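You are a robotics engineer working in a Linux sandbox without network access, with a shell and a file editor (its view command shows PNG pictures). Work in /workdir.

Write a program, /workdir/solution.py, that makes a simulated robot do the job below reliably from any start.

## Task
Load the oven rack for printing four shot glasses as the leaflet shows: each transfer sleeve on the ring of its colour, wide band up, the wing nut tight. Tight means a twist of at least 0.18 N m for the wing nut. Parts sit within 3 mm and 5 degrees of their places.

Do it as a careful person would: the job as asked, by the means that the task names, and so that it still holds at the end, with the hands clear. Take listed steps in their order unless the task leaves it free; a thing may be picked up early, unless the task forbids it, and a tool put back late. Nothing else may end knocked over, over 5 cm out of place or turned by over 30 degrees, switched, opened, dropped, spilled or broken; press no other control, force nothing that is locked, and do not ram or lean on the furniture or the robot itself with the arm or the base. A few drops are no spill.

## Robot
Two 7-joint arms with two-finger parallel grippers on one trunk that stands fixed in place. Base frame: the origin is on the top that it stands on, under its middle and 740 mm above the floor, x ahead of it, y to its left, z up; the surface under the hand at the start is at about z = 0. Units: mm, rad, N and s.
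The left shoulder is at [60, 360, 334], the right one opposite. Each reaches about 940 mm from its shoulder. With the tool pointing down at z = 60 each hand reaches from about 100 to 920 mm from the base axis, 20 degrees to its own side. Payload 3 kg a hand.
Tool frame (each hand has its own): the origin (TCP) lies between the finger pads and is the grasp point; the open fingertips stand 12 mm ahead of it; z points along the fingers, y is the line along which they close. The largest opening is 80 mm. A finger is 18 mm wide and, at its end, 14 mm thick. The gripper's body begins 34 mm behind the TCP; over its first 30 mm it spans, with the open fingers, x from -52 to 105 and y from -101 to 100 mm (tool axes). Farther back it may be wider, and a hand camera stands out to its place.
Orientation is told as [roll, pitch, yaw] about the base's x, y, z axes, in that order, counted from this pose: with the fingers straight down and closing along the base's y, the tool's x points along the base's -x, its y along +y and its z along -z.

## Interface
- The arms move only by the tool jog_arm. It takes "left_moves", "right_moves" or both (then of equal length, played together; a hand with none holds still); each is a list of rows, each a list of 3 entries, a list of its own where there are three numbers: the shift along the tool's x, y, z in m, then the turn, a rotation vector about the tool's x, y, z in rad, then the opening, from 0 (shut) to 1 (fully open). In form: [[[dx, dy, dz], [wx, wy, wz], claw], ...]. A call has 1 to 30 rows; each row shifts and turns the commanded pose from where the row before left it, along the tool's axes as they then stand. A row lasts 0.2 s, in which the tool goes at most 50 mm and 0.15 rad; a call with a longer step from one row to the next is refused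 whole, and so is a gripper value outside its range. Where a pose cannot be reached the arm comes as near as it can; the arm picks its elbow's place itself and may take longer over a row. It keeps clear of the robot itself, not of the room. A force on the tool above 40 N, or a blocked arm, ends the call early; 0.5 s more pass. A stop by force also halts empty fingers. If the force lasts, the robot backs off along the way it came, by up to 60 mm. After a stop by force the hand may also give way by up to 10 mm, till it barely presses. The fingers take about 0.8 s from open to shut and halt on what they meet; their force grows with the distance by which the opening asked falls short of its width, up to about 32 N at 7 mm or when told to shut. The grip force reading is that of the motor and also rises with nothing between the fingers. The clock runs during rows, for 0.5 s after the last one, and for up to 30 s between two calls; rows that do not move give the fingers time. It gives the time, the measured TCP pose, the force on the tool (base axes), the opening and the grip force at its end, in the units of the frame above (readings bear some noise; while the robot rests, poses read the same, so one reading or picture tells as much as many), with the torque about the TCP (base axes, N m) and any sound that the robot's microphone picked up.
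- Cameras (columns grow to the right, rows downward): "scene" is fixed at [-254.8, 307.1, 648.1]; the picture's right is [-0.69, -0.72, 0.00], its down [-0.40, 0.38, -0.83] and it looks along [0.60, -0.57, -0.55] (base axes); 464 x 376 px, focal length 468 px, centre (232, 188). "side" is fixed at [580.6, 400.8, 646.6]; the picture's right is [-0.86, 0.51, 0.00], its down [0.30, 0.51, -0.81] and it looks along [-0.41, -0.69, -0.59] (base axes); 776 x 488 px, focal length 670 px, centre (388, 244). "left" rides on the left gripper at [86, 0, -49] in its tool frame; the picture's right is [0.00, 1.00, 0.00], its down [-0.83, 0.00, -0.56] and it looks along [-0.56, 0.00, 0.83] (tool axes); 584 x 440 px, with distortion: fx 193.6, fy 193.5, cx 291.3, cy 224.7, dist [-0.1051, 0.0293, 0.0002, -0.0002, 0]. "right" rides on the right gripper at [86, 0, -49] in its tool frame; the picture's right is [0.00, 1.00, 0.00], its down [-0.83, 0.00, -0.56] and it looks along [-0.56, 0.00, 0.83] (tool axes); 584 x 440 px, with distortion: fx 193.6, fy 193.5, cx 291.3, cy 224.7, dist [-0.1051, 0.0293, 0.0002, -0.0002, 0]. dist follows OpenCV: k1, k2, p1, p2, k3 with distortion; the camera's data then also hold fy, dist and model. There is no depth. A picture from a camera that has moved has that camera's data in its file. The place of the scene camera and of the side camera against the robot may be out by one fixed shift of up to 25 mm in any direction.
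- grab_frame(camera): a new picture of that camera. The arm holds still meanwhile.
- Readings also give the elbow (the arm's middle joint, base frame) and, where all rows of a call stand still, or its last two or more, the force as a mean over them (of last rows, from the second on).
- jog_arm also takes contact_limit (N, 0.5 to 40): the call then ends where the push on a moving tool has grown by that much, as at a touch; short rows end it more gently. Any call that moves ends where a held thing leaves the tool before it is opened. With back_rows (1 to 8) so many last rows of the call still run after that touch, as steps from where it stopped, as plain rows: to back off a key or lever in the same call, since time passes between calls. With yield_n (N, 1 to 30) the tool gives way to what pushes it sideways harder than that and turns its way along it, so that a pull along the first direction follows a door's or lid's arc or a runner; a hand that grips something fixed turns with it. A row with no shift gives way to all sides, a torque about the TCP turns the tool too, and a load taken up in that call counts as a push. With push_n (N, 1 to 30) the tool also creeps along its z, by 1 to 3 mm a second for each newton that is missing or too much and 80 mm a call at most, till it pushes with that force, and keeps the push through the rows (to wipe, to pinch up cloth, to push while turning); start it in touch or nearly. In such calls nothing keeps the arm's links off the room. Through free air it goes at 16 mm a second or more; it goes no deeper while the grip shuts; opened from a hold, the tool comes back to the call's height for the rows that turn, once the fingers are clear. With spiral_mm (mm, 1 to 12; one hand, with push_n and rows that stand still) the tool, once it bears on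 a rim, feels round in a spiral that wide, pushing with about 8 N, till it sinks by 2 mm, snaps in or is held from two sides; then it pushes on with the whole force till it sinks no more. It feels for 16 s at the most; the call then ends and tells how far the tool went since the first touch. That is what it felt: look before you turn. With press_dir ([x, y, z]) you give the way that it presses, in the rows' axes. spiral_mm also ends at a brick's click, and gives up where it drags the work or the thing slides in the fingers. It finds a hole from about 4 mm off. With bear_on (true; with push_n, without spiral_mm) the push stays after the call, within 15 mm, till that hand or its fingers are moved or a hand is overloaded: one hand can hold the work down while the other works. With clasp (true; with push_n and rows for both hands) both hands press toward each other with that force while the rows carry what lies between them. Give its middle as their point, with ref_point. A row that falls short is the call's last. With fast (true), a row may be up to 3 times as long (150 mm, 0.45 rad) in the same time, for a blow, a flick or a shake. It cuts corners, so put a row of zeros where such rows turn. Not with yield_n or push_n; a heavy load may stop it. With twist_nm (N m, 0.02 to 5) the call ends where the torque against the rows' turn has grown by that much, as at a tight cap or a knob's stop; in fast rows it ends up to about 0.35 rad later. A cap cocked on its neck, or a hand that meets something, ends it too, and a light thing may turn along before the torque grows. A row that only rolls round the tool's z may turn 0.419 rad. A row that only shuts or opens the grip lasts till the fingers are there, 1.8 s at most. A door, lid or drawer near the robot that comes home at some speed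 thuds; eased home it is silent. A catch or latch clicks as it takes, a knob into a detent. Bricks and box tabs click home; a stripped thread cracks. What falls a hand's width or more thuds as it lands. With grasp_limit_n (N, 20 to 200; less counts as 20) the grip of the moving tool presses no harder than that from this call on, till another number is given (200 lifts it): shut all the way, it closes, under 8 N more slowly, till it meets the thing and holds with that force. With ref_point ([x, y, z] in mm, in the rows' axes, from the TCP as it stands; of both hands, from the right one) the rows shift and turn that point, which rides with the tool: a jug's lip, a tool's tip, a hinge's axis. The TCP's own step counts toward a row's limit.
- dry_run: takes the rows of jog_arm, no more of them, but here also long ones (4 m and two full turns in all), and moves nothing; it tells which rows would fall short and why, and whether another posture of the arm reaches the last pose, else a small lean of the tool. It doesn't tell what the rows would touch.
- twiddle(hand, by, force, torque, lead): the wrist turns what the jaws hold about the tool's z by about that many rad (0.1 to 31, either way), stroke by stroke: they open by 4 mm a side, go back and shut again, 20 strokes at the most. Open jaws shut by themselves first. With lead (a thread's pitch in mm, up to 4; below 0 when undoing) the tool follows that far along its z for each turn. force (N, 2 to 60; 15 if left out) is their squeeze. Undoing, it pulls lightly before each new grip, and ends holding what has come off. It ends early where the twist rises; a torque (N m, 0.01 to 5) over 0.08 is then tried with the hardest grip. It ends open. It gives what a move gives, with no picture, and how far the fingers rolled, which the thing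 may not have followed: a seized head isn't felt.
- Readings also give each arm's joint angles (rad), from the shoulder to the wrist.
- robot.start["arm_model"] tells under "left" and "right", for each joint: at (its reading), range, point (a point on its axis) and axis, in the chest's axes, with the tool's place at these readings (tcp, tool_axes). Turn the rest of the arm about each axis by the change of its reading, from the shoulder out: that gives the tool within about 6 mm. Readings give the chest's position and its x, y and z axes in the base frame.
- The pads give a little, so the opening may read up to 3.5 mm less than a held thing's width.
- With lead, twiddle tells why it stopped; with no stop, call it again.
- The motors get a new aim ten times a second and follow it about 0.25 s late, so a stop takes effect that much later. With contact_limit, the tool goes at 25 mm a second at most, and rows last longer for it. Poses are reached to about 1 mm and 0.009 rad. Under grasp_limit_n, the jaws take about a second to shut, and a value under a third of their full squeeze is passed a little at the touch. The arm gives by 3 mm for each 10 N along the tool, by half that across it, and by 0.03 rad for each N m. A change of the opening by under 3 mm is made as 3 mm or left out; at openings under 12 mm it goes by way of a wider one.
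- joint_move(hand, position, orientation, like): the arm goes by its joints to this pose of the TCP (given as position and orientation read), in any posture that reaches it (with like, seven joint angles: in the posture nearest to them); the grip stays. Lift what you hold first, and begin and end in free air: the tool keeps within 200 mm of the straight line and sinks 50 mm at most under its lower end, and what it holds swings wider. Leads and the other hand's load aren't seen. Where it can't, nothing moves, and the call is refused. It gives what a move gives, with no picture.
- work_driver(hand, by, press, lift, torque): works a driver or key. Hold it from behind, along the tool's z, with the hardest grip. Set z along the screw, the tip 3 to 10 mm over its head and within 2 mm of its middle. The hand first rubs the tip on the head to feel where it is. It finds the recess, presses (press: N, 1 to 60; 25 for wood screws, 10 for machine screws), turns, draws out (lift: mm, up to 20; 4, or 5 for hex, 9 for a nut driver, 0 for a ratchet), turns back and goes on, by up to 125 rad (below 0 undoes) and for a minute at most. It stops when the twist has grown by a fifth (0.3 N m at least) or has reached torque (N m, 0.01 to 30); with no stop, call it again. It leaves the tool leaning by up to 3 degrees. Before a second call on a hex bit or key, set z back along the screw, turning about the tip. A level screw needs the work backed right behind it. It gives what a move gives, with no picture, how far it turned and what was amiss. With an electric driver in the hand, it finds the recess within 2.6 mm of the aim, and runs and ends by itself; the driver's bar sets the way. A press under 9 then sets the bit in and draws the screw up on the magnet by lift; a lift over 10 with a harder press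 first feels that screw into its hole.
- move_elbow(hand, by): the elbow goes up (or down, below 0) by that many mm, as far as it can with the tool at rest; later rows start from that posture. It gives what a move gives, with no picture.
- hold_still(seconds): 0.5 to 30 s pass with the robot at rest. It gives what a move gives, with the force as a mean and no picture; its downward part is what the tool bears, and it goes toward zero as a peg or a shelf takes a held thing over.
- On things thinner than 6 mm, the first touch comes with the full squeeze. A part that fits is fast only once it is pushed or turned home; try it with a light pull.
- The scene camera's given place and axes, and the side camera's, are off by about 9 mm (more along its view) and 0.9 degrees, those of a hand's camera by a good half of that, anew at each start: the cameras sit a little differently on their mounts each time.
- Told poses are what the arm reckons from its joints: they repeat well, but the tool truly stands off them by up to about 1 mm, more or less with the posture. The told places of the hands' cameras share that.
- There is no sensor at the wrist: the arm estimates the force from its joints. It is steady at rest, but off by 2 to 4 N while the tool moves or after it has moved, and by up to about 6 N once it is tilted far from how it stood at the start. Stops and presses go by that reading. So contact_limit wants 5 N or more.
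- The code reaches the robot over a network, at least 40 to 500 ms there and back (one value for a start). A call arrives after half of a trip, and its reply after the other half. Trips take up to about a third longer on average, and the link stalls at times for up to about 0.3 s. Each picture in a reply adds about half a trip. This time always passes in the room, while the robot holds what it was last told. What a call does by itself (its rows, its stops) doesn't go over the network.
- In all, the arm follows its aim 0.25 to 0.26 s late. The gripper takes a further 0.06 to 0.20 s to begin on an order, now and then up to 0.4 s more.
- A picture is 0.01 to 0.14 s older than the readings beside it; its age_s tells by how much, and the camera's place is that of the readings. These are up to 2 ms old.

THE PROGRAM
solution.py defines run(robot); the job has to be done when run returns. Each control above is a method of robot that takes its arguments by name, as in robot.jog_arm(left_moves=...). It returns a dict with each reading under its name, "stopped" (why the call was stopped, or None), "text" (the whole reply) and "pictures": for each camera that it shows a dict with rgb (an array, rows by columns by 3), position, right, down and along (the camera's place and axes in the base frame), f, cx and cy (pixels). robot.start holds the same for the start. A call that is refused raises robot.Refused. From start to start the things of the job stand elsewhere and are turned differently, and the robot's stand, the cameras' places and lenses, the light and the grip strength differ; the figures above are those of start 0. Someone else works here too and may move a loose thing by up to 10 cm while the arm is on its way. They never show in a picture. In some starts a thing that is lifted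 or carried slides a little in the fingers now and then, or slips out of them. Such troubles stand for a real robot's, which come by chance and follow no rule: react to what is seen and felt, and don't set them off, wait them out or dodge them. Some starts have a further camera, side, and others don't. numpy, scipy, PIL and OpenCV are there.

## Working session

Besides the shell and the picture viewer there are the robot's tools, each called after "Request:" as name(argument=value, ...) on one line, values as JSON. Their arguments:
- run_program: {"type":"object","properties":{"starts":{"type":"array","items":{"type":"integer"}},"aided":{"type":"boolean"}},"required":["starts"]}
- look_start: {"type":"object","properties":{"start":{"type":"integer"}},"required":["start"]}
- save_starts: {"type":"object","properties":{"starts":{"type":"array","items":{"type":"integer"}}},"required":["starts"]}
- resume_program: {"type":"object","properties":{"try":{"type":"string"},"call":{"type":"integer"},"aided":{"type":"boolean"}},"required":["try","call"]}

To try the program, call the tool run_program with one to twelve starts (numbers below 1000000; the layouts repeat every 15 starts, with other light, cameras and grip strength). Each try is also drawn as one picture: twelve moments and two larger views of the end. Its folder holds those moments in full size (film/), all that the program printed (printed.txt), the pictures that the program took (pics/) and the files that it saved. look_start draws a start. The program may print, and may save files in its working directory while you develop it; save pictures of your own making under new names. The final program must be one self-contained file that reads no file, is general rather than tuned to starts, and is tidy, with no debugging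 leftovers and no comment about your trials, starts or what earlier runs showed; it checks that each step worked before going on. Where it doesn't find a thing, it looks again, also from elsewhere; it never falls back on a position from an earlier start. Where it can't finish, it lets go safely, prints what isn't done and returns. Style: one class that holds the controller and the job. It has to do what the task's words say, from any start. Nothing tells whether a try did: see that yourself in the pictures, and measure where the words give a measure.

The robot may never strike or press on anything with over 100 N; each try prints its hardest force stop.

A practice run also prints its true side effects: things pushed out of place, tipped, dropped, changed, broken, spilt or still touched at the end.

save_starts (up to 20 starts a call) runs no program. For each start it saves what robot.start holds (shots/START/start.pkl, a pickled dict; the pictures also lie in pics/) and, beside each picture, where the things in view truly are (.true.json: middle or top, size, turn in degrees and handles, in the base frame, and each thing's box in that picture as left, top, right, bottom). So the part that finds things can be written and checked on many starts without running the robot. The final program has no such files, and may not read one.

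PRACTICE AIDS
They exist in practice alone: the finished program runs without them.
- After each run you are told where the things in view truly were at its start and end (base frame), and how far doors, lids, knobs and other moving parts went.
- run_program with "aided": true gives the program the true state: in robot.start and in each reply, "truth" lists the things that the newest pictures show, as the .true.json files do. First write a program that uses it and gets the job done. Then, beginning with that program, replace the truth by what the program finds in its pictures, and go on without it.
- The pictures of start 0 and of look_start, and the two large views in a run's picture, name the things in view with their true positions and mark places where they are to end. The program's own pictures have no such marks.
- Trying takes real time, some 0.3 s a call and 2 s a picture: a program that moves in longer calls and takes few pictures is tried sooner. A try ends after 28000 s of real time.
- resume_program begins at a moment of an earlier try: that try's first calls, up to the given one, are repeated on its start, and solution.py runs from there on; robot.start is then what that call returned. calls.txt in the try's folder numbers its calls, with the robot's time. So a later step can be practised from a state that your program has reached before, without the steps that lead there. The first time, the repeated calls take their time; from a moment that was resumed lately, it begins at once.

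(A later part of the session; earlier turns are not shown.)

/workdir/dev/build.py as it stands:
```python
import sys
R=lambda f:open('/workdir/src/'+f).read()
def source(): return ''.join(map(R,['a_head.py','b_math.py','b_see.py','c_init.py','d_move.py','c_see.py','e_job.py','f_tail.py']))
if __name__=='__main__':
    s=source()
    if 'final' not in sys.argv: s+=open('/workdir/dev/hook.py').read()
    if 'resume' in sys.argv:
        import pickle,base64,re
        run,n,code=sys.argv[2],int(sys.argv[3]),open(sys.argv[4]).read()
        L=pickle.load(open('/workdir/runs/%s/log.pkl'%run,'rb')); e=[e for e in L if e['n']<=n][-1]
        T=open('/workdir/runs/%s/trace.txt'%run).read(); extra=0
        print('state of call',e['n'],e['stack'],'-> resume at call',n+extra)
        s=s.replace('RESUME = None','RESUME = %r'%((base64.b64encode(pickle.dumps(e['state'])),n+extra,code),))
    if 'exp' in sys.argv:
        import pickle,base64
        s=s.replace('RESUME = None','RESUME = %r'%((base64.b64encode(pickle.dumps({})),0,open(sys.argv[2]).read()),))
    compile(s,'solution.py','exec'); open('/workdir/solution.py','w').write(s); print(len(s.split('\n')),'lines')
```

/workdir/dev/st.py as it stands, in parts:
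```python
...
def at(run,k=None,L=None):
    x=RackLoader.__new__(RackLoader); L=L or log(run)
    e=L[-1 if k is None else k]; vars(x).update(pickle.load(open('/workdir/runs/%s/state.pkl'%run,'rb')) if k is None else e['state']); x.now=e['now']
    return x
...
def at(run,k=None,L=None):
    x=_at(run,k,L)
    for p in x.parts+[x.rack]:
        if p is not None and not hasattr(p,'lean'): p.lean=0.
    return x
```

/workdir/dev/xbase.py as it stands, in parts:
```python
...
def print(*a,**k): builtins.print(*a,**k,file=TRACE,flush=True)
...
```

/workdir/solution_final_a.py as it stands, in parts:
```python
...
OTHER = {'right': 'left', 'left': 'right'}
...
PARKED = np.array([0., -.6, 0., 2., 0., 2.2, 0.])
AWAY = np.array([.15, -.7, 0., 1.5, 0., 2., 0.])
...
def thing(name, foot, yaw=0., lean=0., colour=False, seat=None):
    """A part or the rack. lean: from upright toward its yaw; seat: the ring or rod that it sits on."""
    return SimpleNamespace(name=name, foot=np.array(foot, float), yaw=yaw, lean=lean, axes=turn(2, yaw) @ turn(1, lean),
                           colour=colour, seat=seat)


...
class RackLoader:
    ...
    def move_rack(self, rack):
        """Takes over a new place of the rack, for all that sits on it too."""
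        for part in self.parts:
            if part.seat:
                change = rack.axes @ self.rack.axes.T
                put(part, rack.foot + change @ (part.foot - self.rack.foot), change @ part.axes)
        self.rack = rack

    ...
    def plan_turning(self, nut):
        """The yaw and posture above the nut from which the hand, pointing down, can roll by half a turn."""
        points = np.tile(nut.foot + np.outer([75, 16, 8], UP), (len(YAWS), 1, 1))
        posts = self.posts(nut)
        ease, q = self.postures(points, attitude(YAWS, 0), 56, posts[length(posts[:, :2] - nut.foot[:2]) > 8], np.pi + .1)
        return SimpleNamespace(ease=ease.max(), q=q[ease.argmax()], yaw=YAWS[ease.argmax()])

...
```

View /tmp/v.png

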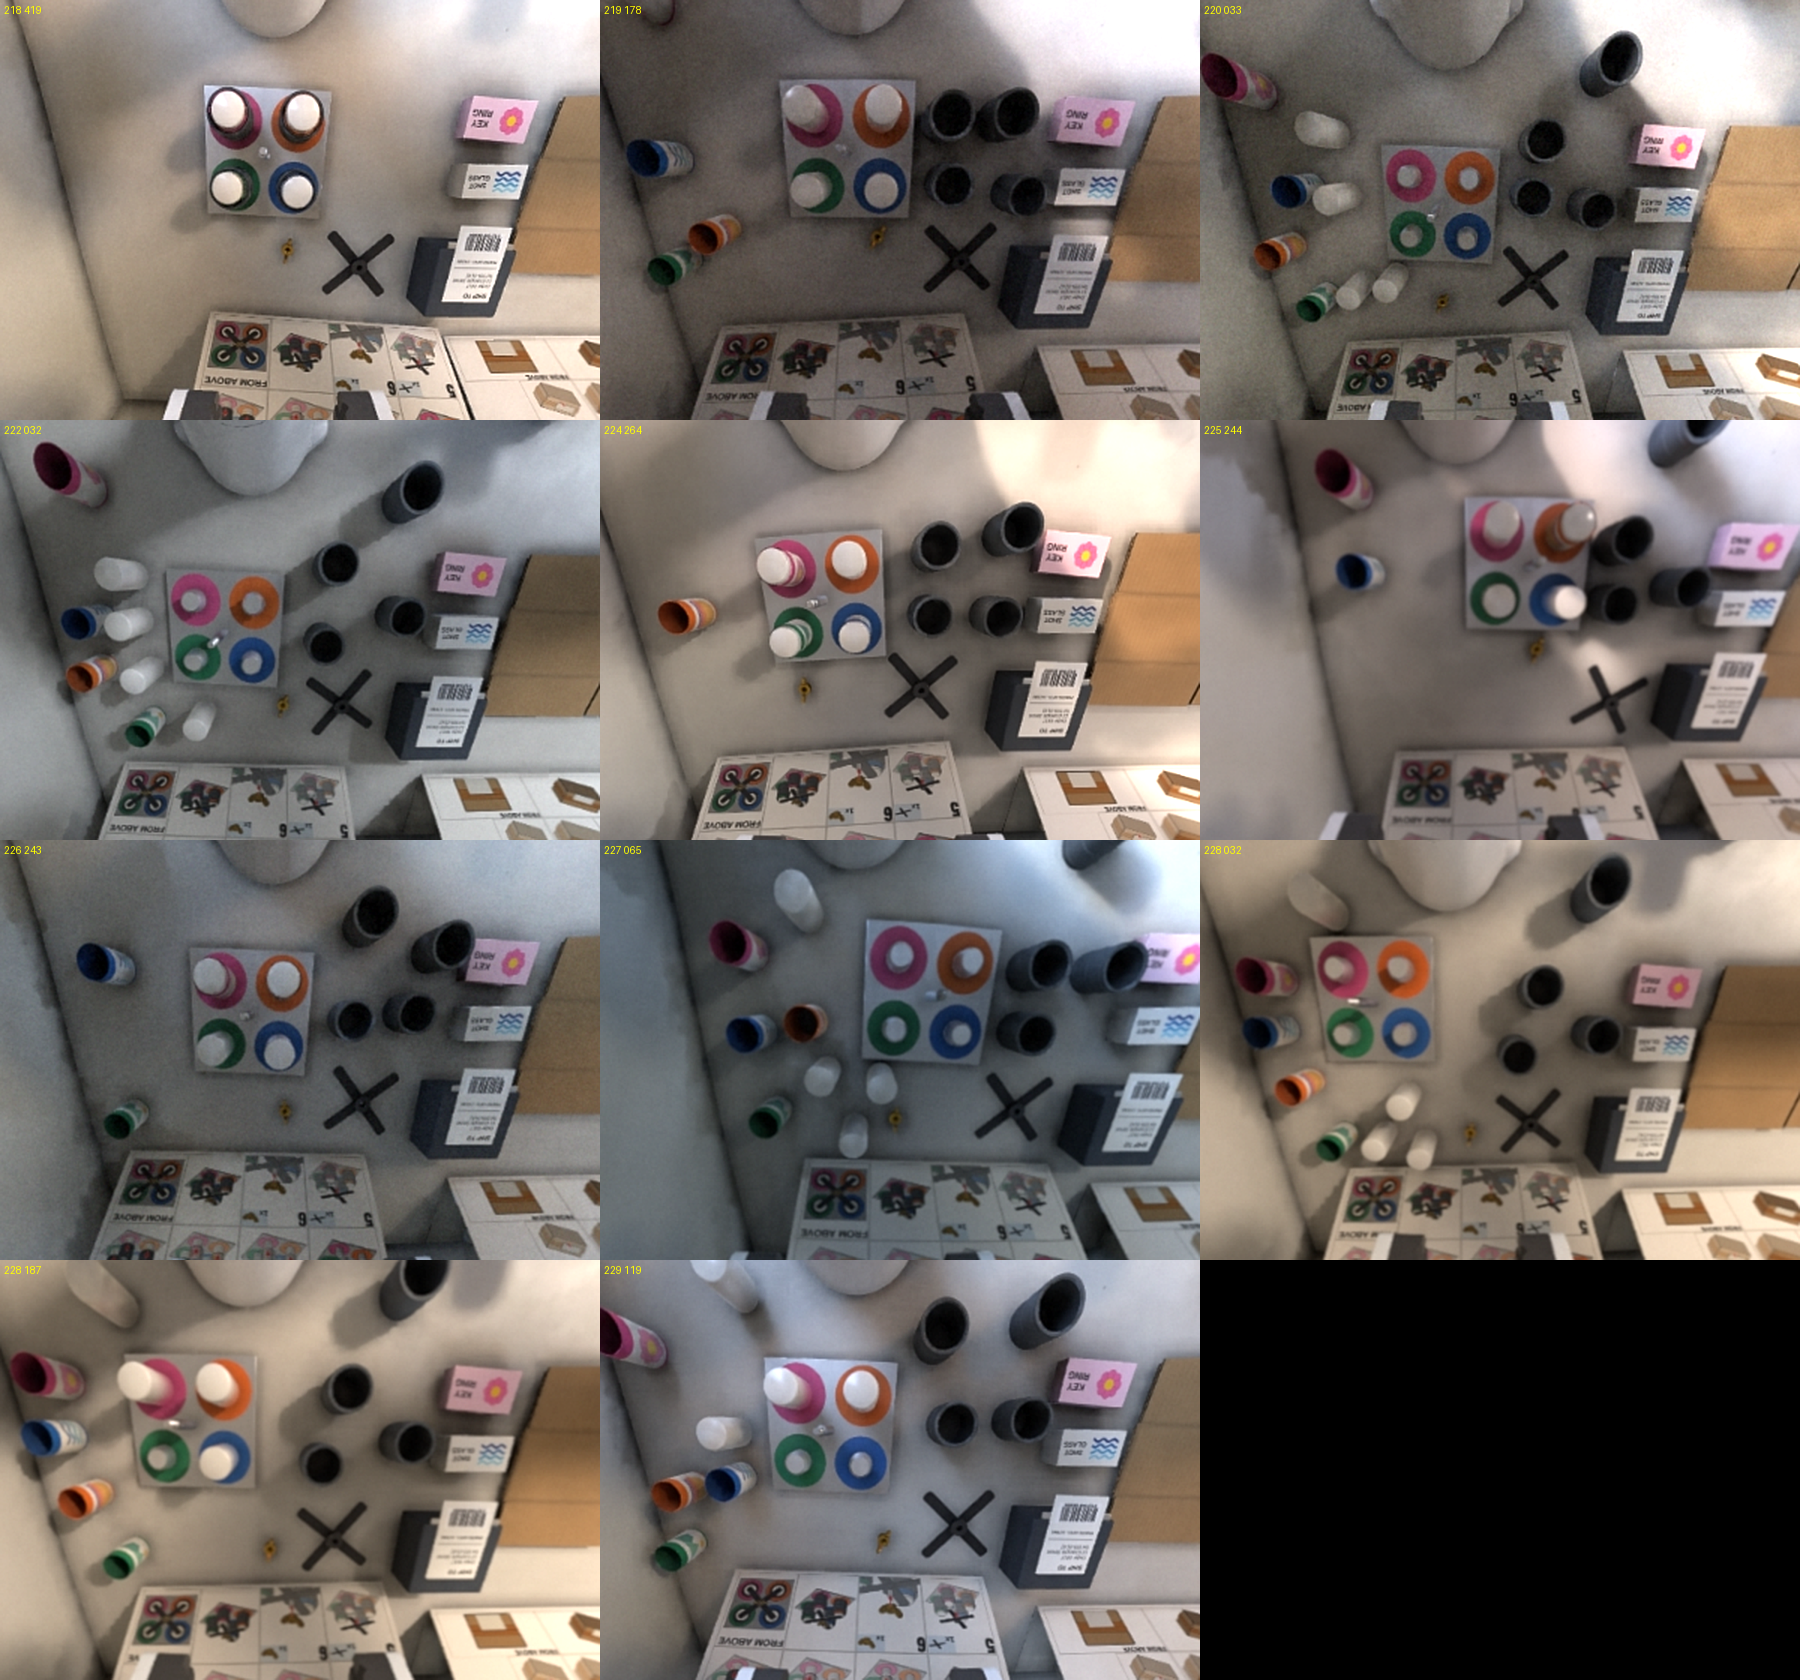

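View /workdir/runs/068_start228/film.png

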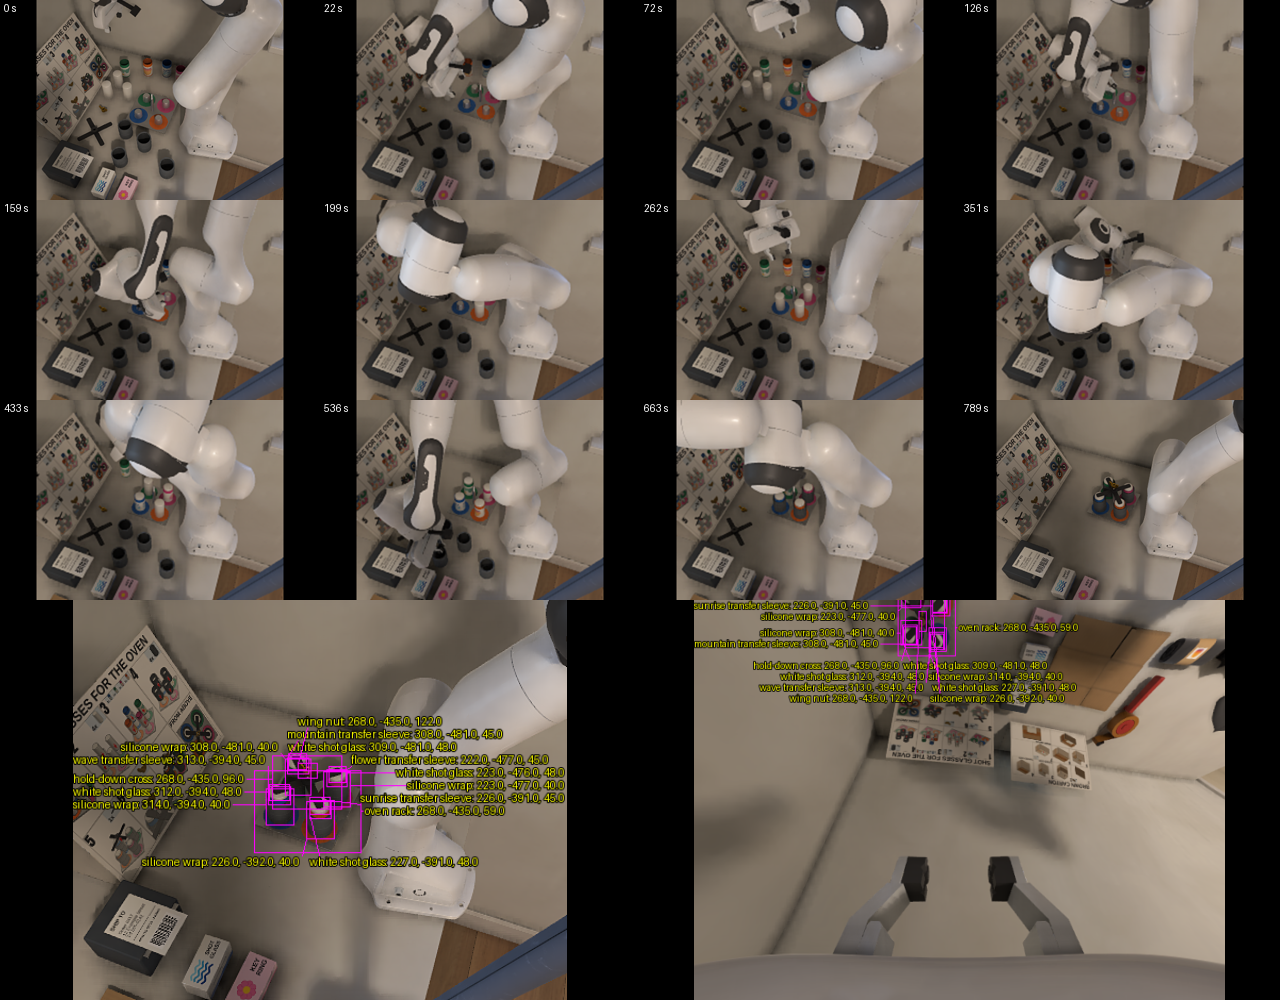

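```bash
cd /workdir; cat > /tmp/t.py <<'E'
exec(open('/workdir/dev/st.py').read())
x=at('057_start198'); x.leeway=0.; x.held=None; x.mishaps=[]; print(x.rack.foot,x.wall)
x.now=dict(x.now); R=x.rack
for hand,rest in (('left',AWAY),('right',PARKED)):
    x.hand=hand; x.now[OTHER[hand]+'_joint angles']=rest; x.now[hand+'_joint angles']=PARKED
    xs=range(200,381,20); print(hand,list(xs))
    for y in range(-500,-339,20):
        row=[]
        for X in xs:
            x.move_rack(thing('rack',(X,y,0),R.yaw)); row.append(x.plan_turning(next(p for p in x.parts if p.name=='nut')).ease)
        print(y,np.array(row).round(2),flush=True)
E
python /tmp/t.py
```

```text
[ 280.37 -380.93    0.43] -691.0
left [200, 220, 240, 260, 280, 300, 320, 340, 360, 380]
-500 [-1. -1. -1. -1. -1. -1. -1. -1. -1. -1.]
-480 [-1. -1. -1. -1. -1. -1. -1. -1. -1. -1.]
-460 [-1. -1. -1. -1. -1. -1. -1. -1. -1. -1.]
-440 [-1. -1. -1. -1. -1. -1. -1. -1. -1. -1.]
-420 [-1.   -1.   -0.64 -1.   -1.   -1.   -1.   -1.   -1.   -1.  ]
-400 [-1.   -0.63  0.12  0.81  1.28  0.68  0.09 -1.   -1.   -1.  ]
-380 [-1.   -0.6   0.42  1.02  1.3   1.3   1.3   1.3   0.46 -1.  ]
-360 [-1.   -0.59  0.38  1.07  1.3   1.31  1.31  1.31  1.3   1.3 ]
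-340 [-1.   -0.51  0.47  1.18  1.31  1.31  1.31  1.31  1.31  1.31]
right [200, 220, 240, 260, 280, 300, 320, 340, 360, 380]
-500 [-1.   -1.   -1.   -1.   -1.    0.29  0.65  0.98  1.27  1.28]
-480 [-1.   -1.   -1.   -1.   -1.    0.09  0.47  0.85  1.13  1.28]
-460 [-1.   -1.   -1.   -1.   -1.   -1.    0.3   0.69  1.06  1.25]
-440 [-1.   -1.   -1.   -1.   -1.   -1.    0.16  0.58  0.93  1.25]
-420 [-1.   -1.   -1.   -1.   -1.   -1.   -0.73  0.33  0.84  1.24]
-400 [-1.   -1.   -1.   -1.   -1.   -1.   -1.    0.14  0.62  1.07]
-380 [-1.   -1.   -1.   -1.   -1.   -1.   -1.    0.06  0.52  0.84]
-360 [-1.   -1.   -1.   -1.   -1.   -1.   -1.    0.06  0.47  0.88]
-340 [-1.   -1.   -1.   -1.   -1.   -1.   -1.    0.06  0.44  0.85]
```

```bash
cd /workdir; ls; md5sum solution.py solution_final_a.py; wc -l src/*; cat /tmp/t.py
```

```text
dev
pics
runs
shots
solution.py
solution_final_a.py
src
src_020
src_025
src_027
src_029
src_031
src_033
src_035
src_036
src_040
src_042
src_047
src_055
src_063
start0
tmp
7f9c22e2ee29f253b63d4dbfc38ad5cf  solution.py
7f9c22e2ee29f253b63d4dbfc38ad5cf  solution_final_a.py
  114 src/a_head.py
  213 src/b_math.py
  270 src/b_see.py
   13 src/c_init.py
  293 src/c_see.py
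  251 src/d_move.py
  523 src/e_job.py
    4 src/f_tail.py
 1681 total
exec(open('/workdir/dev/st.py').read())
x=at('057_start198'); x.leeway=0.; x.held=None; x.mishaps=[]; print(x.rack.foot,x.wall)
x.now=dict(x.now); R=x.rack
for hand,rest in (('left',AWAY),('right',PARKED)):
    x.hand=hand; x.now[OTHER[hand]+'_joint angles']=rest; x.now[hand+'_joint angles']=PARKED
    xs=range(200,381,20); print(hand,list(xs))
    for y in range(-500,-339,20):
        row=[]
        for X in xs:
            x.move_rack(thing('rack',(X,y,0),R.yaw)); row.append(x.plan_turning(next(p for p in x.parts if p.name=='nut')).ease)
        print(y,np.array(row).round(2),flush=True)
```

```bash
cd /workdir; cat src/a_head.py src/c_init.py src/d_move.py
```

```text
"""Loads the oven rack: glasses, transfer sleeves, wraps, hold-down cross, wing nut.

Lengths are in mm, angles in rad, places in the base frame.
"""
from copy import copy
from itertools import product
from types import SimpleNamespace

import cv2
import numpy as np
from scipy.spatial import cKDTree
from scipy.spatial.transform import Rotation

# The right arm. The left one is its mirror image in y, at the same joint angles.
SIDE = {'right': 1., 'left': -1.}
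OTHER = {'right': 'left', 'left': 'right'}
SHOULDER = np.array([60., -360., 334.])
UPPER_ARM = np.array([82.5, 0., 316.])
FOREARM = np.array([-82.5, 0., 384.])
WRIST_TO_TCP = np.array([-88., 0., 207.])
JOINT_LOW = np.array([-2.862, -1.728, -2.862, .105, -2.862, -.46, -3.648])
JOINT_HIGH = np.array([2.862, 1.728, 2.862, 3.037, 2.862, 3.124, 2.077])
PARKED = np.array([0., -.6, 0., 2., 0., 2.2, 0.])
AWAY = np.array([.15, -.7, 0., 1.5, 0., 2., 0.])
DOWN = np.diag([-1., 1., -1.])
UP = np.array([0., 0., 1.])

# Each link as runs of balls in its own frame: first ball, last ball (x, y, z, radius), count.
LINKS = [np.vstack([np.linspace(*run) for run in link]) for link in (
    [((0, 0, -320, 72), (0, 0, -215, 58), 4), ((-80, 0, -300, 75), (-30, 0, -260, 62), 2)],
    [((0, 0, -190, 56), (0, 0, -110, 56), 3), ((0, -20, -75, 56), (0, -72, 0, 57), 4),
     ((0, -40, 0, 56), (0, 0, 0, 56), 2)],
    [((0, 0, 190, 56), (0, 0, 110, 56), 3), ((0, 20, 75, 56), (0, 72, 0, 57), 4)],
    [((0, 0, 235, 56), (82.5, 56, 316, 56), 4)],
    [((0, -56, 0, 56), (0, -10, 0, 56), 2), ((-30, -35, 30, 56), (-82.5, 0, 120, 56), 4)],
    [((0, 0, -240, 56), (0, 20, -195, 50), 2), ((0, 55, -160, 40), (0, 88, -60, 36), 4),
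     ((0, 80, 0, 50), (0, 55, 0, 50), 2)],
    [((0, 0, 0, 50), (-88, 0, 0, 50), 4), ((-88, 0, -52, 46), (-88, 0, 25, 46), 3)],
    [((0, 0, -130, 46), (0, -60, -122, 25), 2), ((0, -72, -85, 31), (0, 75, -85, 31), 6),
     ((0, -77, -60, 25), (0, 77, -60, 25), 7), ((-37, 0, -62, 19), (-30, 0, -75, 24), 2),
     ((50, 0, -80, 10), (88, 0, -60, 20), 2)])]
PALM = np.vstack([np.linspace((x, -92, -42, 8.5), (x, 92, -42, 8.5), 13) for x in (-10, 10)]
                 + [np.linspace((-47, -12, -48, 6), (-47, 12, -48, 6), 3)])
FINGER = np.array([(-4, 7, 6, 7), (4, 7, 6, 7), (0, 8, -5, 9), (0, 14, -17, 10), (0, 17, -29, 10)], float)
MAST = np.vstack([np.linspace((0, 0, 90, 40), (-150, 0, 790, 45), 14), [(0, 0, 30, 60), (55, 0, 105, 40), (-145, 0, 920, 90)]])
# The hand and the arm's stand with the margins by which the robot keeps them apart.
HAND_ZONE = np.vstack([np.linspace((0, -75, -51, 49), (0, 75, -51, 49), 7), np.linspace((0, -47, -6, 39), (0, 47, -6, 39), 3)])
STAND_ZONE = np.vstack([np.linspace((73, -360, 70, 70), (73, -360, 110, 70), 3),
                        np.linspace((60, -360, 180, 51), (60, -360, 334, 51), 6)])
PADS = np.array([0., 0., 5.])
EYE = np.array([86., 0., -49.])
YAWS = np.arange(48) * np.pi / 24
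NO_BALLS = np.zeros((0, 4))

# The rack in its own frame.
PLATE, PLATE_HALF, RING_RADIUS, PEG_TOP, ROD_TOP = 8., 85., 36.8, 38., 118.
PEGS = {'blue': (43., 43.), 'green': (43., -43.), 'orange': (-43., 43.), 'pink': (-43., -43.)}
ROD_HOLD, RACK_PLAY = 106., 40.
NUT_SEAT, SNUG, TIGHT, ASKEW = 104., .2, .34, .044

# Seeing: the part of the picture above the gripper's body, the searched area, and chroma by colour.
FRAME = np.array([584., 408.])
AREA, CELL = (-20., 700., -760., 80.), 1.5
TINTS = {'blue': (-.48, .48), 'green': (-.67, -.25), 'orange': (.58, -.42), 'pink': (.72, .38), 'brass': (.25, -.8)}

# The widths, in pixels, of the rounds of a search for an outline.
SEARCH = (6, 4, 2.5, 1.5, 1.5)

# Heights on a sleeve: its wide band, and its picture, which the wrap covers.
BAND, MOTIF = (64., 68.), (30., 40., 50., 58.)

# Places of the hand camera (x, y, z) with the hand's yaw and pitch in degrees; those for the rack count from it.
HIGH_STATIONS = [(330, -430, 450, 0, 5), (270, -340, 450, 0, 8), (330, -250, 450, 0, 5), (290, -110, 450, 0, 10),
                 (240, -160, 420, 50, 34), (290, -290, 420, 0, 34), (390, -370, 420, 0, 32), (280, -450, 420, -35, 34)]
RACK_STATIONS = [(30, -40, 260, -45, 40), (90, 0, 250, 0, 52), (10, 0, 230, 0, 30), (30, 50, 260, 55, 40)]
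SPARE_STATIONS = [(230, -480, 300, 0, 34), (390, -480, 300, 0, 34), (420, -340, 300, 0, 34), (400, -200, 300, 0, 34),
                  (230, -170, 300, 45, 34)]
END_STATIONS = [(150, 210), (190, 310), (-150, 210), (-190, 310)]
# The wrist keeps ahead of this x. Posts stand in for what lies beyond the searched area or has not been looked at yet.
BEHIND = -110.
BEYOND = np.array([(230, 250, 170, 100), (450, 250, 170, 100), (720, 200, 130, 290), (720, 400, 130, 290)], float)
UNSEEN = np.array([(x, y, 50, 110 if x < 600 else 290) for x in range(180, 720, 90) for y in range(-640, 100, 90)], float)


def sort(height, radius, hold, opening, width, entry, seat, **more):
    """A sort of part. hold: the pads' height on it; entry, release, seat: heights of its foot on the rack."""
    usual = dict(aside=0., squeeze=0., release=seat, fold=len(YAWS), soft=False)
    return SimpleNamespace(height=height, radius=radius, hold=hold, opening=opening, width=width,
                           entry=entry, seat=seat, **{**usual, **more})


SORTS = {
    'glass': sort(80., 19., 70., 54., 37.3, PEG_TOP, PLATE),
    'sleeve': sort(74., 20.5, 66., 56., 41., 88., PLATE, squeeze=39.5, soft=True),
    'wrap': sort(64., 26., 58., 18., 6.3, 88., PLATE, aside=24., release=46., soft=True),
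    'cross': sort(16., 13., 16., 40., 25., ROD_TOP, 88., fold=4),
    'nut': sort(22., 9., 13., 34., 17., ROD_TOP, 111., fold=2)}

# Holds, the best first. On a standing part: the tool's pitch against it, in degrees. On a part that lies on its side:
# the pads' share of its height, and that pitch. There a wrap is taken across, not by its wall.
PITCHES = (34, 42, 26, 50, 15, 58, 0, 66, 76, 86, -10, -20)
LYING_HOLDS = ((.8, 68), (.8, 78), (.8, -50), (.8, -56), (.8, 88), (.65, -48), (.6, 80),
               (.5, 105), (.5, -75), (.2, 105), (.2, -90), (.2, 124), (.2, -105))
# Ways to turn a tipped nut, and to move one in any pose: the tool's yaw against the nut's lean, and its pitch at taking
# and at setting down, in degrees.
RIGHTINGS = [(180, -10, 58), (180, -20, 50), (0, 32, -36), (0, 46, -24), (180, -25, 66), (0, 46, -46), (180, -25, 58),
             (0, 46, -36), (180, 8, 66)]
REMOVALS = [(skew + facing, pitch, pitch) for skew in (0, 15, -15, 90, 75, -75, 30, -30, 60, -60, 45, -45)
            for pitch in (15, 34, 0, 46, -20) for facing in (180, 0)]
ACROSS = dict(aside=0., opening=68., width=36., squeeze=36.)


class Unfinished(Exception):
    """The job cannot go on."""


class RackLoader:
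    """The controller and the job. One hand works at a time."""

    def __init__(self, robot):
        self.robot, self.now = robot, robot.start
        self.hand, self.held = 'right', None
        self.opening = {hand: 80. for hand in SIDE}
        self.mount = {hand: np.zeros(6) for hand in SIDE}
        self.random = np.random.default_rng(0)
        self.rack, self.parts, self.clutter, self.wall = None, [], UNSEEN, -570.
        self.shifted, self.ground, self.mishaps, self.leeway = np.zeros(2), np.zeros((0, 2)), [], 0.

    # ---- readings and plain moves ----

    def reading(self, name):
        return np.array(self.now[f'{self.hand}_{name}'])

    def pose(self):
        return self.reading('position'), Rotation.from_euler('xyz', self.reading('orientation')).as_matrix() @ DOWN

    def other_arm(self):
        """The resting arm and the camera mast as balls."""
        hand = OTHER[self.hand]
        return np.vstack(arm_balls(hand, np.array(self.now[hand + '_joint angles'])) + [MAST])

    def load(self):
        """The held part as balls in the tool's frame."""
        return balls_of(self.held) if self.held else NO_BALLS

    def jog(self, rows, **options):
        """Plays rows of (shift in mm, turn); False if the call was stopped."""
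        claw = min(self.opening[self.hand] / 80, 1.)
        rows = [[(np.asarray(shift) / 1000).tolist(), np.asarray(spin, float).tolist(), claw] for shift, spin in rows]
        self.now = self.robot.jog_arm(**{self.hand + '_moves': rows}, **options)
        return not self.now['stopped']

    def line(self, tcp, axes=None, step=20., **options):
        """Moves the TCP straight to a pose; False if the move was stopped."""
        start, start_axes = self.pose()
        spin = np.zeros(3) if axes is None else Rotation.from_matrix(start_axes.T @ axes).as_rotvec()
        count = int(np.clip(np.ceil(max(length(tcp - start) / step, length(spin) / .12)), 1, 30))
        steps = [start_axes @ Rotation.from_rotvec(spin * row / count).as_matrix() for row in range(count)]
        return self.jog([((tcp - start) @ at / count, spin / count) for at in steps], **options)

    def roll(self, angle, speed=.39, **options):
        """Rolls the tool about its own axis; gives the angle that it made."""
        before, count = self.reading('joint angles')[6], int(abs(angle) / speed) + 1
        self.jog([(np.zeros(3), UP * angle / count)] * count, **options)
        return SIDE[self.hand] * (self.reading('joint angles')[6] - before)

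    def grip(self, opening, **options):
        """Drives the fingers to an opening and returns the width that they reach."""
        self.opening[self.hand] = opening
        self.jog([(np.zeros(3), np.zeros(3))], **options)
        return self.reading('width')

    # ---- planning ----

    def on_rack(self, x, y, z):
        return self.rack.foot + turn(2, self.rack.yaw) @ (x, y, z)

    def posts(self, *left_out):
        """All that stands on the table, as upright posts."""
        if self.rack is None:
            return self.clutter
        posts = [(*self.on_rack(0, 0, 0)[:2], 6, ROD_TOP)]
        posts += [(*self.on_rack(*peg, 0)[:2], 15.5, PEG_TOP) for peg in PEGS.values()]
        posts += [(*self.on_rack(x, y, 0)[:2], 20, PLATE) for x in np.linspace(-68, 68, 7) for y in (-68, 68)]
        posts += [(*self.on_rack(x, y, 0)[:2], 20, PLATE) for y in np.linspace(-45, 45, 5) for x in (-68, 68)]
        for part in self.parts:
            if not any(part is other for other in left_out):
                balls = balls_of(part)
                posts += [(x, y, radius, z + (radius if z > 2 else 4)) for x, y, z, radius in balls]
        return np.vstack([posts, self.clutter, BEYOND])

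    def room_gap(self, balls, posts):
        near = posts[posts[:, 3] > (balls[..., 2] - balls[..., 3]).min() - 40]
        bounds = np.minimum.reduce([AREA[1] + 25 - balls[..., 0], balls[..., 1] - self.wall - self.leeway, balls[..., 2] + 8])
        return np.minimum((bounds - balls[..., 3]).min(-1), post_gap(balls, near)) + self.leeway

    def arm_ease(self, q, posts):
        """How well the links keep off the robot and the room: 1 is ample, 0 touches."""
        links = arm_balls(self.hand, q)
        robot = np.minimum(ball_gap(np.concatenate(links[:3], -2), np.concatenate(links[5:], -2)),
                           ball_gap(np.concatenate(links[3:], -2), self.other_arm()))
        elbow = self.room_gap(np.concatenate(links[2:5], -2), posts)
        forearm = self.room_gap(links[5], posts)
        wrist = np.minimum(self.room_gap(links[6], posts), links[6][..., 0].min(-1) - BEHIND)
        return np.minimum.reduce([(robot - 12) / 20, (elbow - 25) / 35, (forearm - 14) / 25, (wrist - 6) / 25])

    def postures(self, points, axes, opening, posts, sweep=0.):
        """For each tool attitude, the ease of a stroke through its points, and the posture at the first.

        sweep: a roll about the tool's z that has to be possible at the last point.
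        """
        points = points.transpose(1, 0, 2)
        reach = length(posts[:, :2] - points[0, :, :2].mean(0)) - posts[:, 2]
        fine = np.concatenate([points[:1]] + [np.linspace(a, b, 4)[1:] for a, b in zip(points, points[1:])])
        hand_ease = self.room_gap(placed(hand_balls(self.hand, opening), axes, fine), posts[reach < 260]).min(0) / 8
        hand_ease = np.minimum(hand_ease, ball_gap(placed(HAND_ZONE, axes, fine), STAND_ZONE).min(0) / 12 - .2)
        rolls = np.arange(JOINT_LOW[6] + .05, JOINT_HIGH[6], .12)
        branches = [grid.ravel() for grid in np.meshgrid(rolls, [1, -1], [1, -1])]
        q, slack = joint_angles(self.hand, points[0, :, None], axes[:, None], *branches)
        valid = (slack > .02) & (abs(q[..., 0]) < 2.2) & (hand_ease > 0)[:, None]
        which, q, slack = np.nonzero(valid)[0], [q[valid]], slack[valid]
        for shift in np.diff(points, axis=0):
            after, left = glide(self.hand, q[-1], shift[which])
            q, slack = q + [after], np.where(abs(after - q[-1]).max(-1) < .9, np.minimum(slack, left), -1)
        if sweep:
            q += [q[-1] + SIDE[self.hand] * roll * np.eye(7)[6] for roll in np.linspace(0, sweep, 9)[1:]]
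        q, slack = np.array(q), np.minimum(slack, slack_of(q[-1]))
        ease, best = np.full(len(axes), -1.), np.zeros((len(axes), 7))
        for index in np.unique(which[slack > .02]):
            rows = (which == index) & (slack > .02)
            starts, each = q[0, rows], np.minimum(slack[rows] / .15, self.arm_ease(q[:, rows], posts[reach < 400]).min(0))
            each = np.minimum(each, min(hand_ease[index], 1.4)) - .04 * length(starts - self.reading('joint angles'))
            each = np.minimum(each, each * .4 ** sum(length(starts - mishap) < .4 for mishap in self.mishaps))
            ease[index], best[index] = each.max(), starts[each.argmax()]
        return ease, best

    def strokes(self, part, hold, posts):
        """The best way in to a part's place for each tool yaw: its ease, and the posture and the part's foot at the hover."""
        sort, yaws, pitch = hold.sort, part.yaw + YAWS, hold.pitch
        if part.lean:
            yaws, pitch = np.array([part.yaw + np.pi * (pitch > 0)]), pitch - np.sign(pitch) * part.lean
        top = sort.entry + 30 if part.seat else 165 - sort.hold * np.cos(part.lean)
        heights = (max(105, top), clear_height(part), sort.release if part.seat else part.foot[2])
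        axes = attitude(yaws, pitch)
        to_tcp = sort.hold * part.axes[:, 2] + hold.side * sort.aside * axes[..., 1] - apply(axes, PADS)
        around = posts[length(posts[:, :2] - part.foot[:2]) > 8]
        load = placed(part_balls(part.name), part.axes, np.zeros(3))
        ways = [SimpleNamespace(yaw=yaw, pitch=pitch, ease=-9.) for yaw in yaws]
        for out in (40, 0, 80):
            feet = np.tile([[*part.foot[:2], z] for z in heights], (len(yaws), 1, 1))
            feet[:, 0] += out * heading(yaws)
            eases, postures = self.postures(feet + to_tcp[:, None], axes, sort.opening, around)
            gaps = post_gap(placed(load, np.eye(3), np.linspace(feet[:, 1], feet[:, 0], 6)), around)
            eases[gaps.min(0) < np.minimum(gaps[0] - 1, 8)] = -1
            for way, ease, q, hover in zip(ways, eases, postures, feet[:, 0]):
                if ease > way.ease + .1:
                    way.ease, way.q, way.hover = ease, q, hover
            if sum(way.ease > .8 for way in ways) > len(ways) / 7:
                break
        return ways

    def plan_transfer(self, part, goal, *left_out):
        """One hold that suits both the part's place and the goal, with the ways in to both; or None."""
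        posts, best, fits = self.posts(part, *left_out), None, True
        if part.name not in ROUND:
            fits = abs(fold(YAWS[:, None] - YAWS, 2 * np.pi / SORTS[part.name].fold)) < .01
        if part.name == 'nut':
            fits = (abs(fold(YAWS[:, None], np.pi)) < .53) & (fits | bool(goal.seat))
        for hold in holds(part):
            if best and best.worth > .58 - .03 * hold.rank and hold.rank > best.rank:
                break
            picks = self.strokes(part, hold, posts)
            if max(way.ease for way in picks) <= 0:
                continue
            places = self.strokes(goal, hold, posts)
            pick, place = np.meshgrid(*([way.ease for way in ways] for ways in (picks, places)), indexing='ij')
            both = np.where(fits, np.minimum(pick, place) + .05 * (pick + place), -9)
            i, j = np.unravel_index(both.argmax(), both.shape)
            hold.pick, hold.place, hold.ease = picks[i], places[j], min(pick[i, j], place[i, j])
            hold.worth = hold.ease - .03 * hold.rank
            if hold.ease > 0 and (best is None or hold.worth > best.worth):
                best = hold
        return best

    def plan_rack_shift(self):
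        """A nearby free place for the rack at which the arms reach all of it well."""
        loose = [balls_of(part) for part in self.parts if not part.seat]
        discs = np.vstack([balls[:, [0, 1, 3]] for balls in loose] + [self.clutter[:, :3]])
        pegs = np.array([self.on_rack(*peg, 0)[:2] for peg in PEGS.values()]) - self.rack.foot[:2]

        def gaps(xy):
            beyond = abs((discs[:, :2] - xy) @ turn(2, self.rack.yaw)[:2, :2]) - PLATE_HALF
            return length(np.maximum(beyond, 0)) - discs[:, 2]

        def worth(xy):
            left_arm = np.linspace(SHOULDER[:2] * (1, -1), xy, 80)
            return (min(length(xy + pegs - SHOULDER[:2]).min(), 175) + min(length(left_arm - SHOULDER[:2]).min(), 205)
                    - 2 * max(length(xy - left_arm[0]) - 790, 0) - .2 * length(xy - self.rack.foot[:2]))

        here, least = self.rack.foot[:2], np.minimum(gaps(self.rack.foot[:2]) - .5, 6)
        grid = np.mgrid[-RACK_PLAY:RACK_PLAY + 1:4, -RACK_PLAY:RACK_PLAY + 1:4].reshape(2, -1).T
        places = [xy for xy in here - self.shifted + grid[length(grid) <= RACK_PLAY]
                  if all((gaps(at) > least).all() for at in np.linspace(here, xy, 4))]
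        best = max(places + [here], key=worth)
        return best if worth(best) > worth(here) + 6 else None

    def travel_ease(self, q, posts):
        """The ease of the arm, of the hand with its load, of their height and place, and of the hand's tilt."""
        balls = np.vstack([hand_balls(self.hand, self.opening[self.hand]), self.load()])
        tcp, axes = tool_pose(self.hand, q)
        balls = placed(balls, axes, tcp)
        height = (balls[..., 2] - balls[..., 3]).min(-1)
        return np.stack([self.arm_ease(q, posts), self.room_gap(balls, posts) / 25,
                         (height - 70) / 50, (tcp[..., 0] - AREA[0]) / 50, (-axes[..., 2, 2] - .2) * 4], -1)

    def route(self, goal, posts, detour):
        """A few joint-space corners that lead to the goal posture, or None. detour: not the straight way."""
        start = self.reading('joint angles')
        floors = self.travel_ease(np.array([start, goal]), posts) - .15

        def free(a, b):
            q = np.linspace(a, b, int(length(b - a) / .04) + 2)
            least = np.minimum(*(np.minimum(floor + length(q - end)[:, None], .8) for floor, end in zip(floors, (start, goal))))
            return all((self.travel_ease(q[::step], posts) >= least[::step]).all() for step in (-5, 1))

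        if not detour and free(start, goal):
            return [goal]
        trees = [[[start]], [[goal]]]
        for attempt in range(1500):
            grown, met = trees[attempt % 2], trees[1 - attempt % 2]
            aim = start + (goal - start) * self.random.random() + self.random.normal(0, .3 + attempt / 600, 7)
            aim = np.clip(aim, JOINT_LOW + .1, JOINT_HIGH - .1)
            branch = min(grown, key=lambda way: length(way[-1] - aim))
            aim = branch[-1] + (aim - branch[-1]) * min(1, .7 / length(aim - branch[-1]))
            if not free(branch[-1], aim):
                continue
            grown.append(branch + [aim])
            facing = min(met, key=lambda way: length(way[-1] - aim))
            if free(aim, facing[-1]):
                way = (grown[-1] + facing[::-1])[::1 - 2 * (attempt % 2)]
                corners, at = [], 0
                while at < len(way) - 1:
                    last = len(way) - 1 - (at == 0)
                    at = next(to for to in range(last, at, -1) if to == at + 1 or free(way[at], way[to]))
                    corners.append(way[at])
                return corners
        return None

    def leg(self, goal, depth=0):
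        """One short move by the joints, in halves if the robot will not make it whole."""
        tcp, axes = tool_pose(self.hand, goal)
        try:
            self.now = self.robot.joint_move(hand=self.hand, position=tcp.tolist(), like=goal.tolist(),
                                             orientation=Rotation.from_matrix(axes @ DOWN).as_euler('xyz').tolist())
        except self.robot.Refused:
            middle = (self.reading('joint angles') + goal) / 2
            return depth < 2 and self.leg(middle, depth + 1) and self.leg(goal, depth + 1)
        return not self.now['stopped']

    def swing(self, goal):
        """A straight move in joint space, in legs so short that the robot takes no way of its own."""
        start = self.reading('joint angles')
        return all(map(self.leg, np.linspace(start, goal, int(length(goal - start) / 1.2) + 2)[1:]))

    def travel(self, goal):
        """Takes the arm, with what it holds, to a posture around all that is known; backs off where it is stopped."""
        for attempt in range(4):
            for corner in self.route(goal, self.posts(), detour=attempt > 0) or ():
                before, last_corner = self.now, self.reading('joint angles')
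                if self.swing(corner):
                    if (corner == goal).all():
                        return True
                elif self.now is before or not self.now['stopped']:
                    break
                else:
                    self.swing(last_corner)
                    return False
        return False
```

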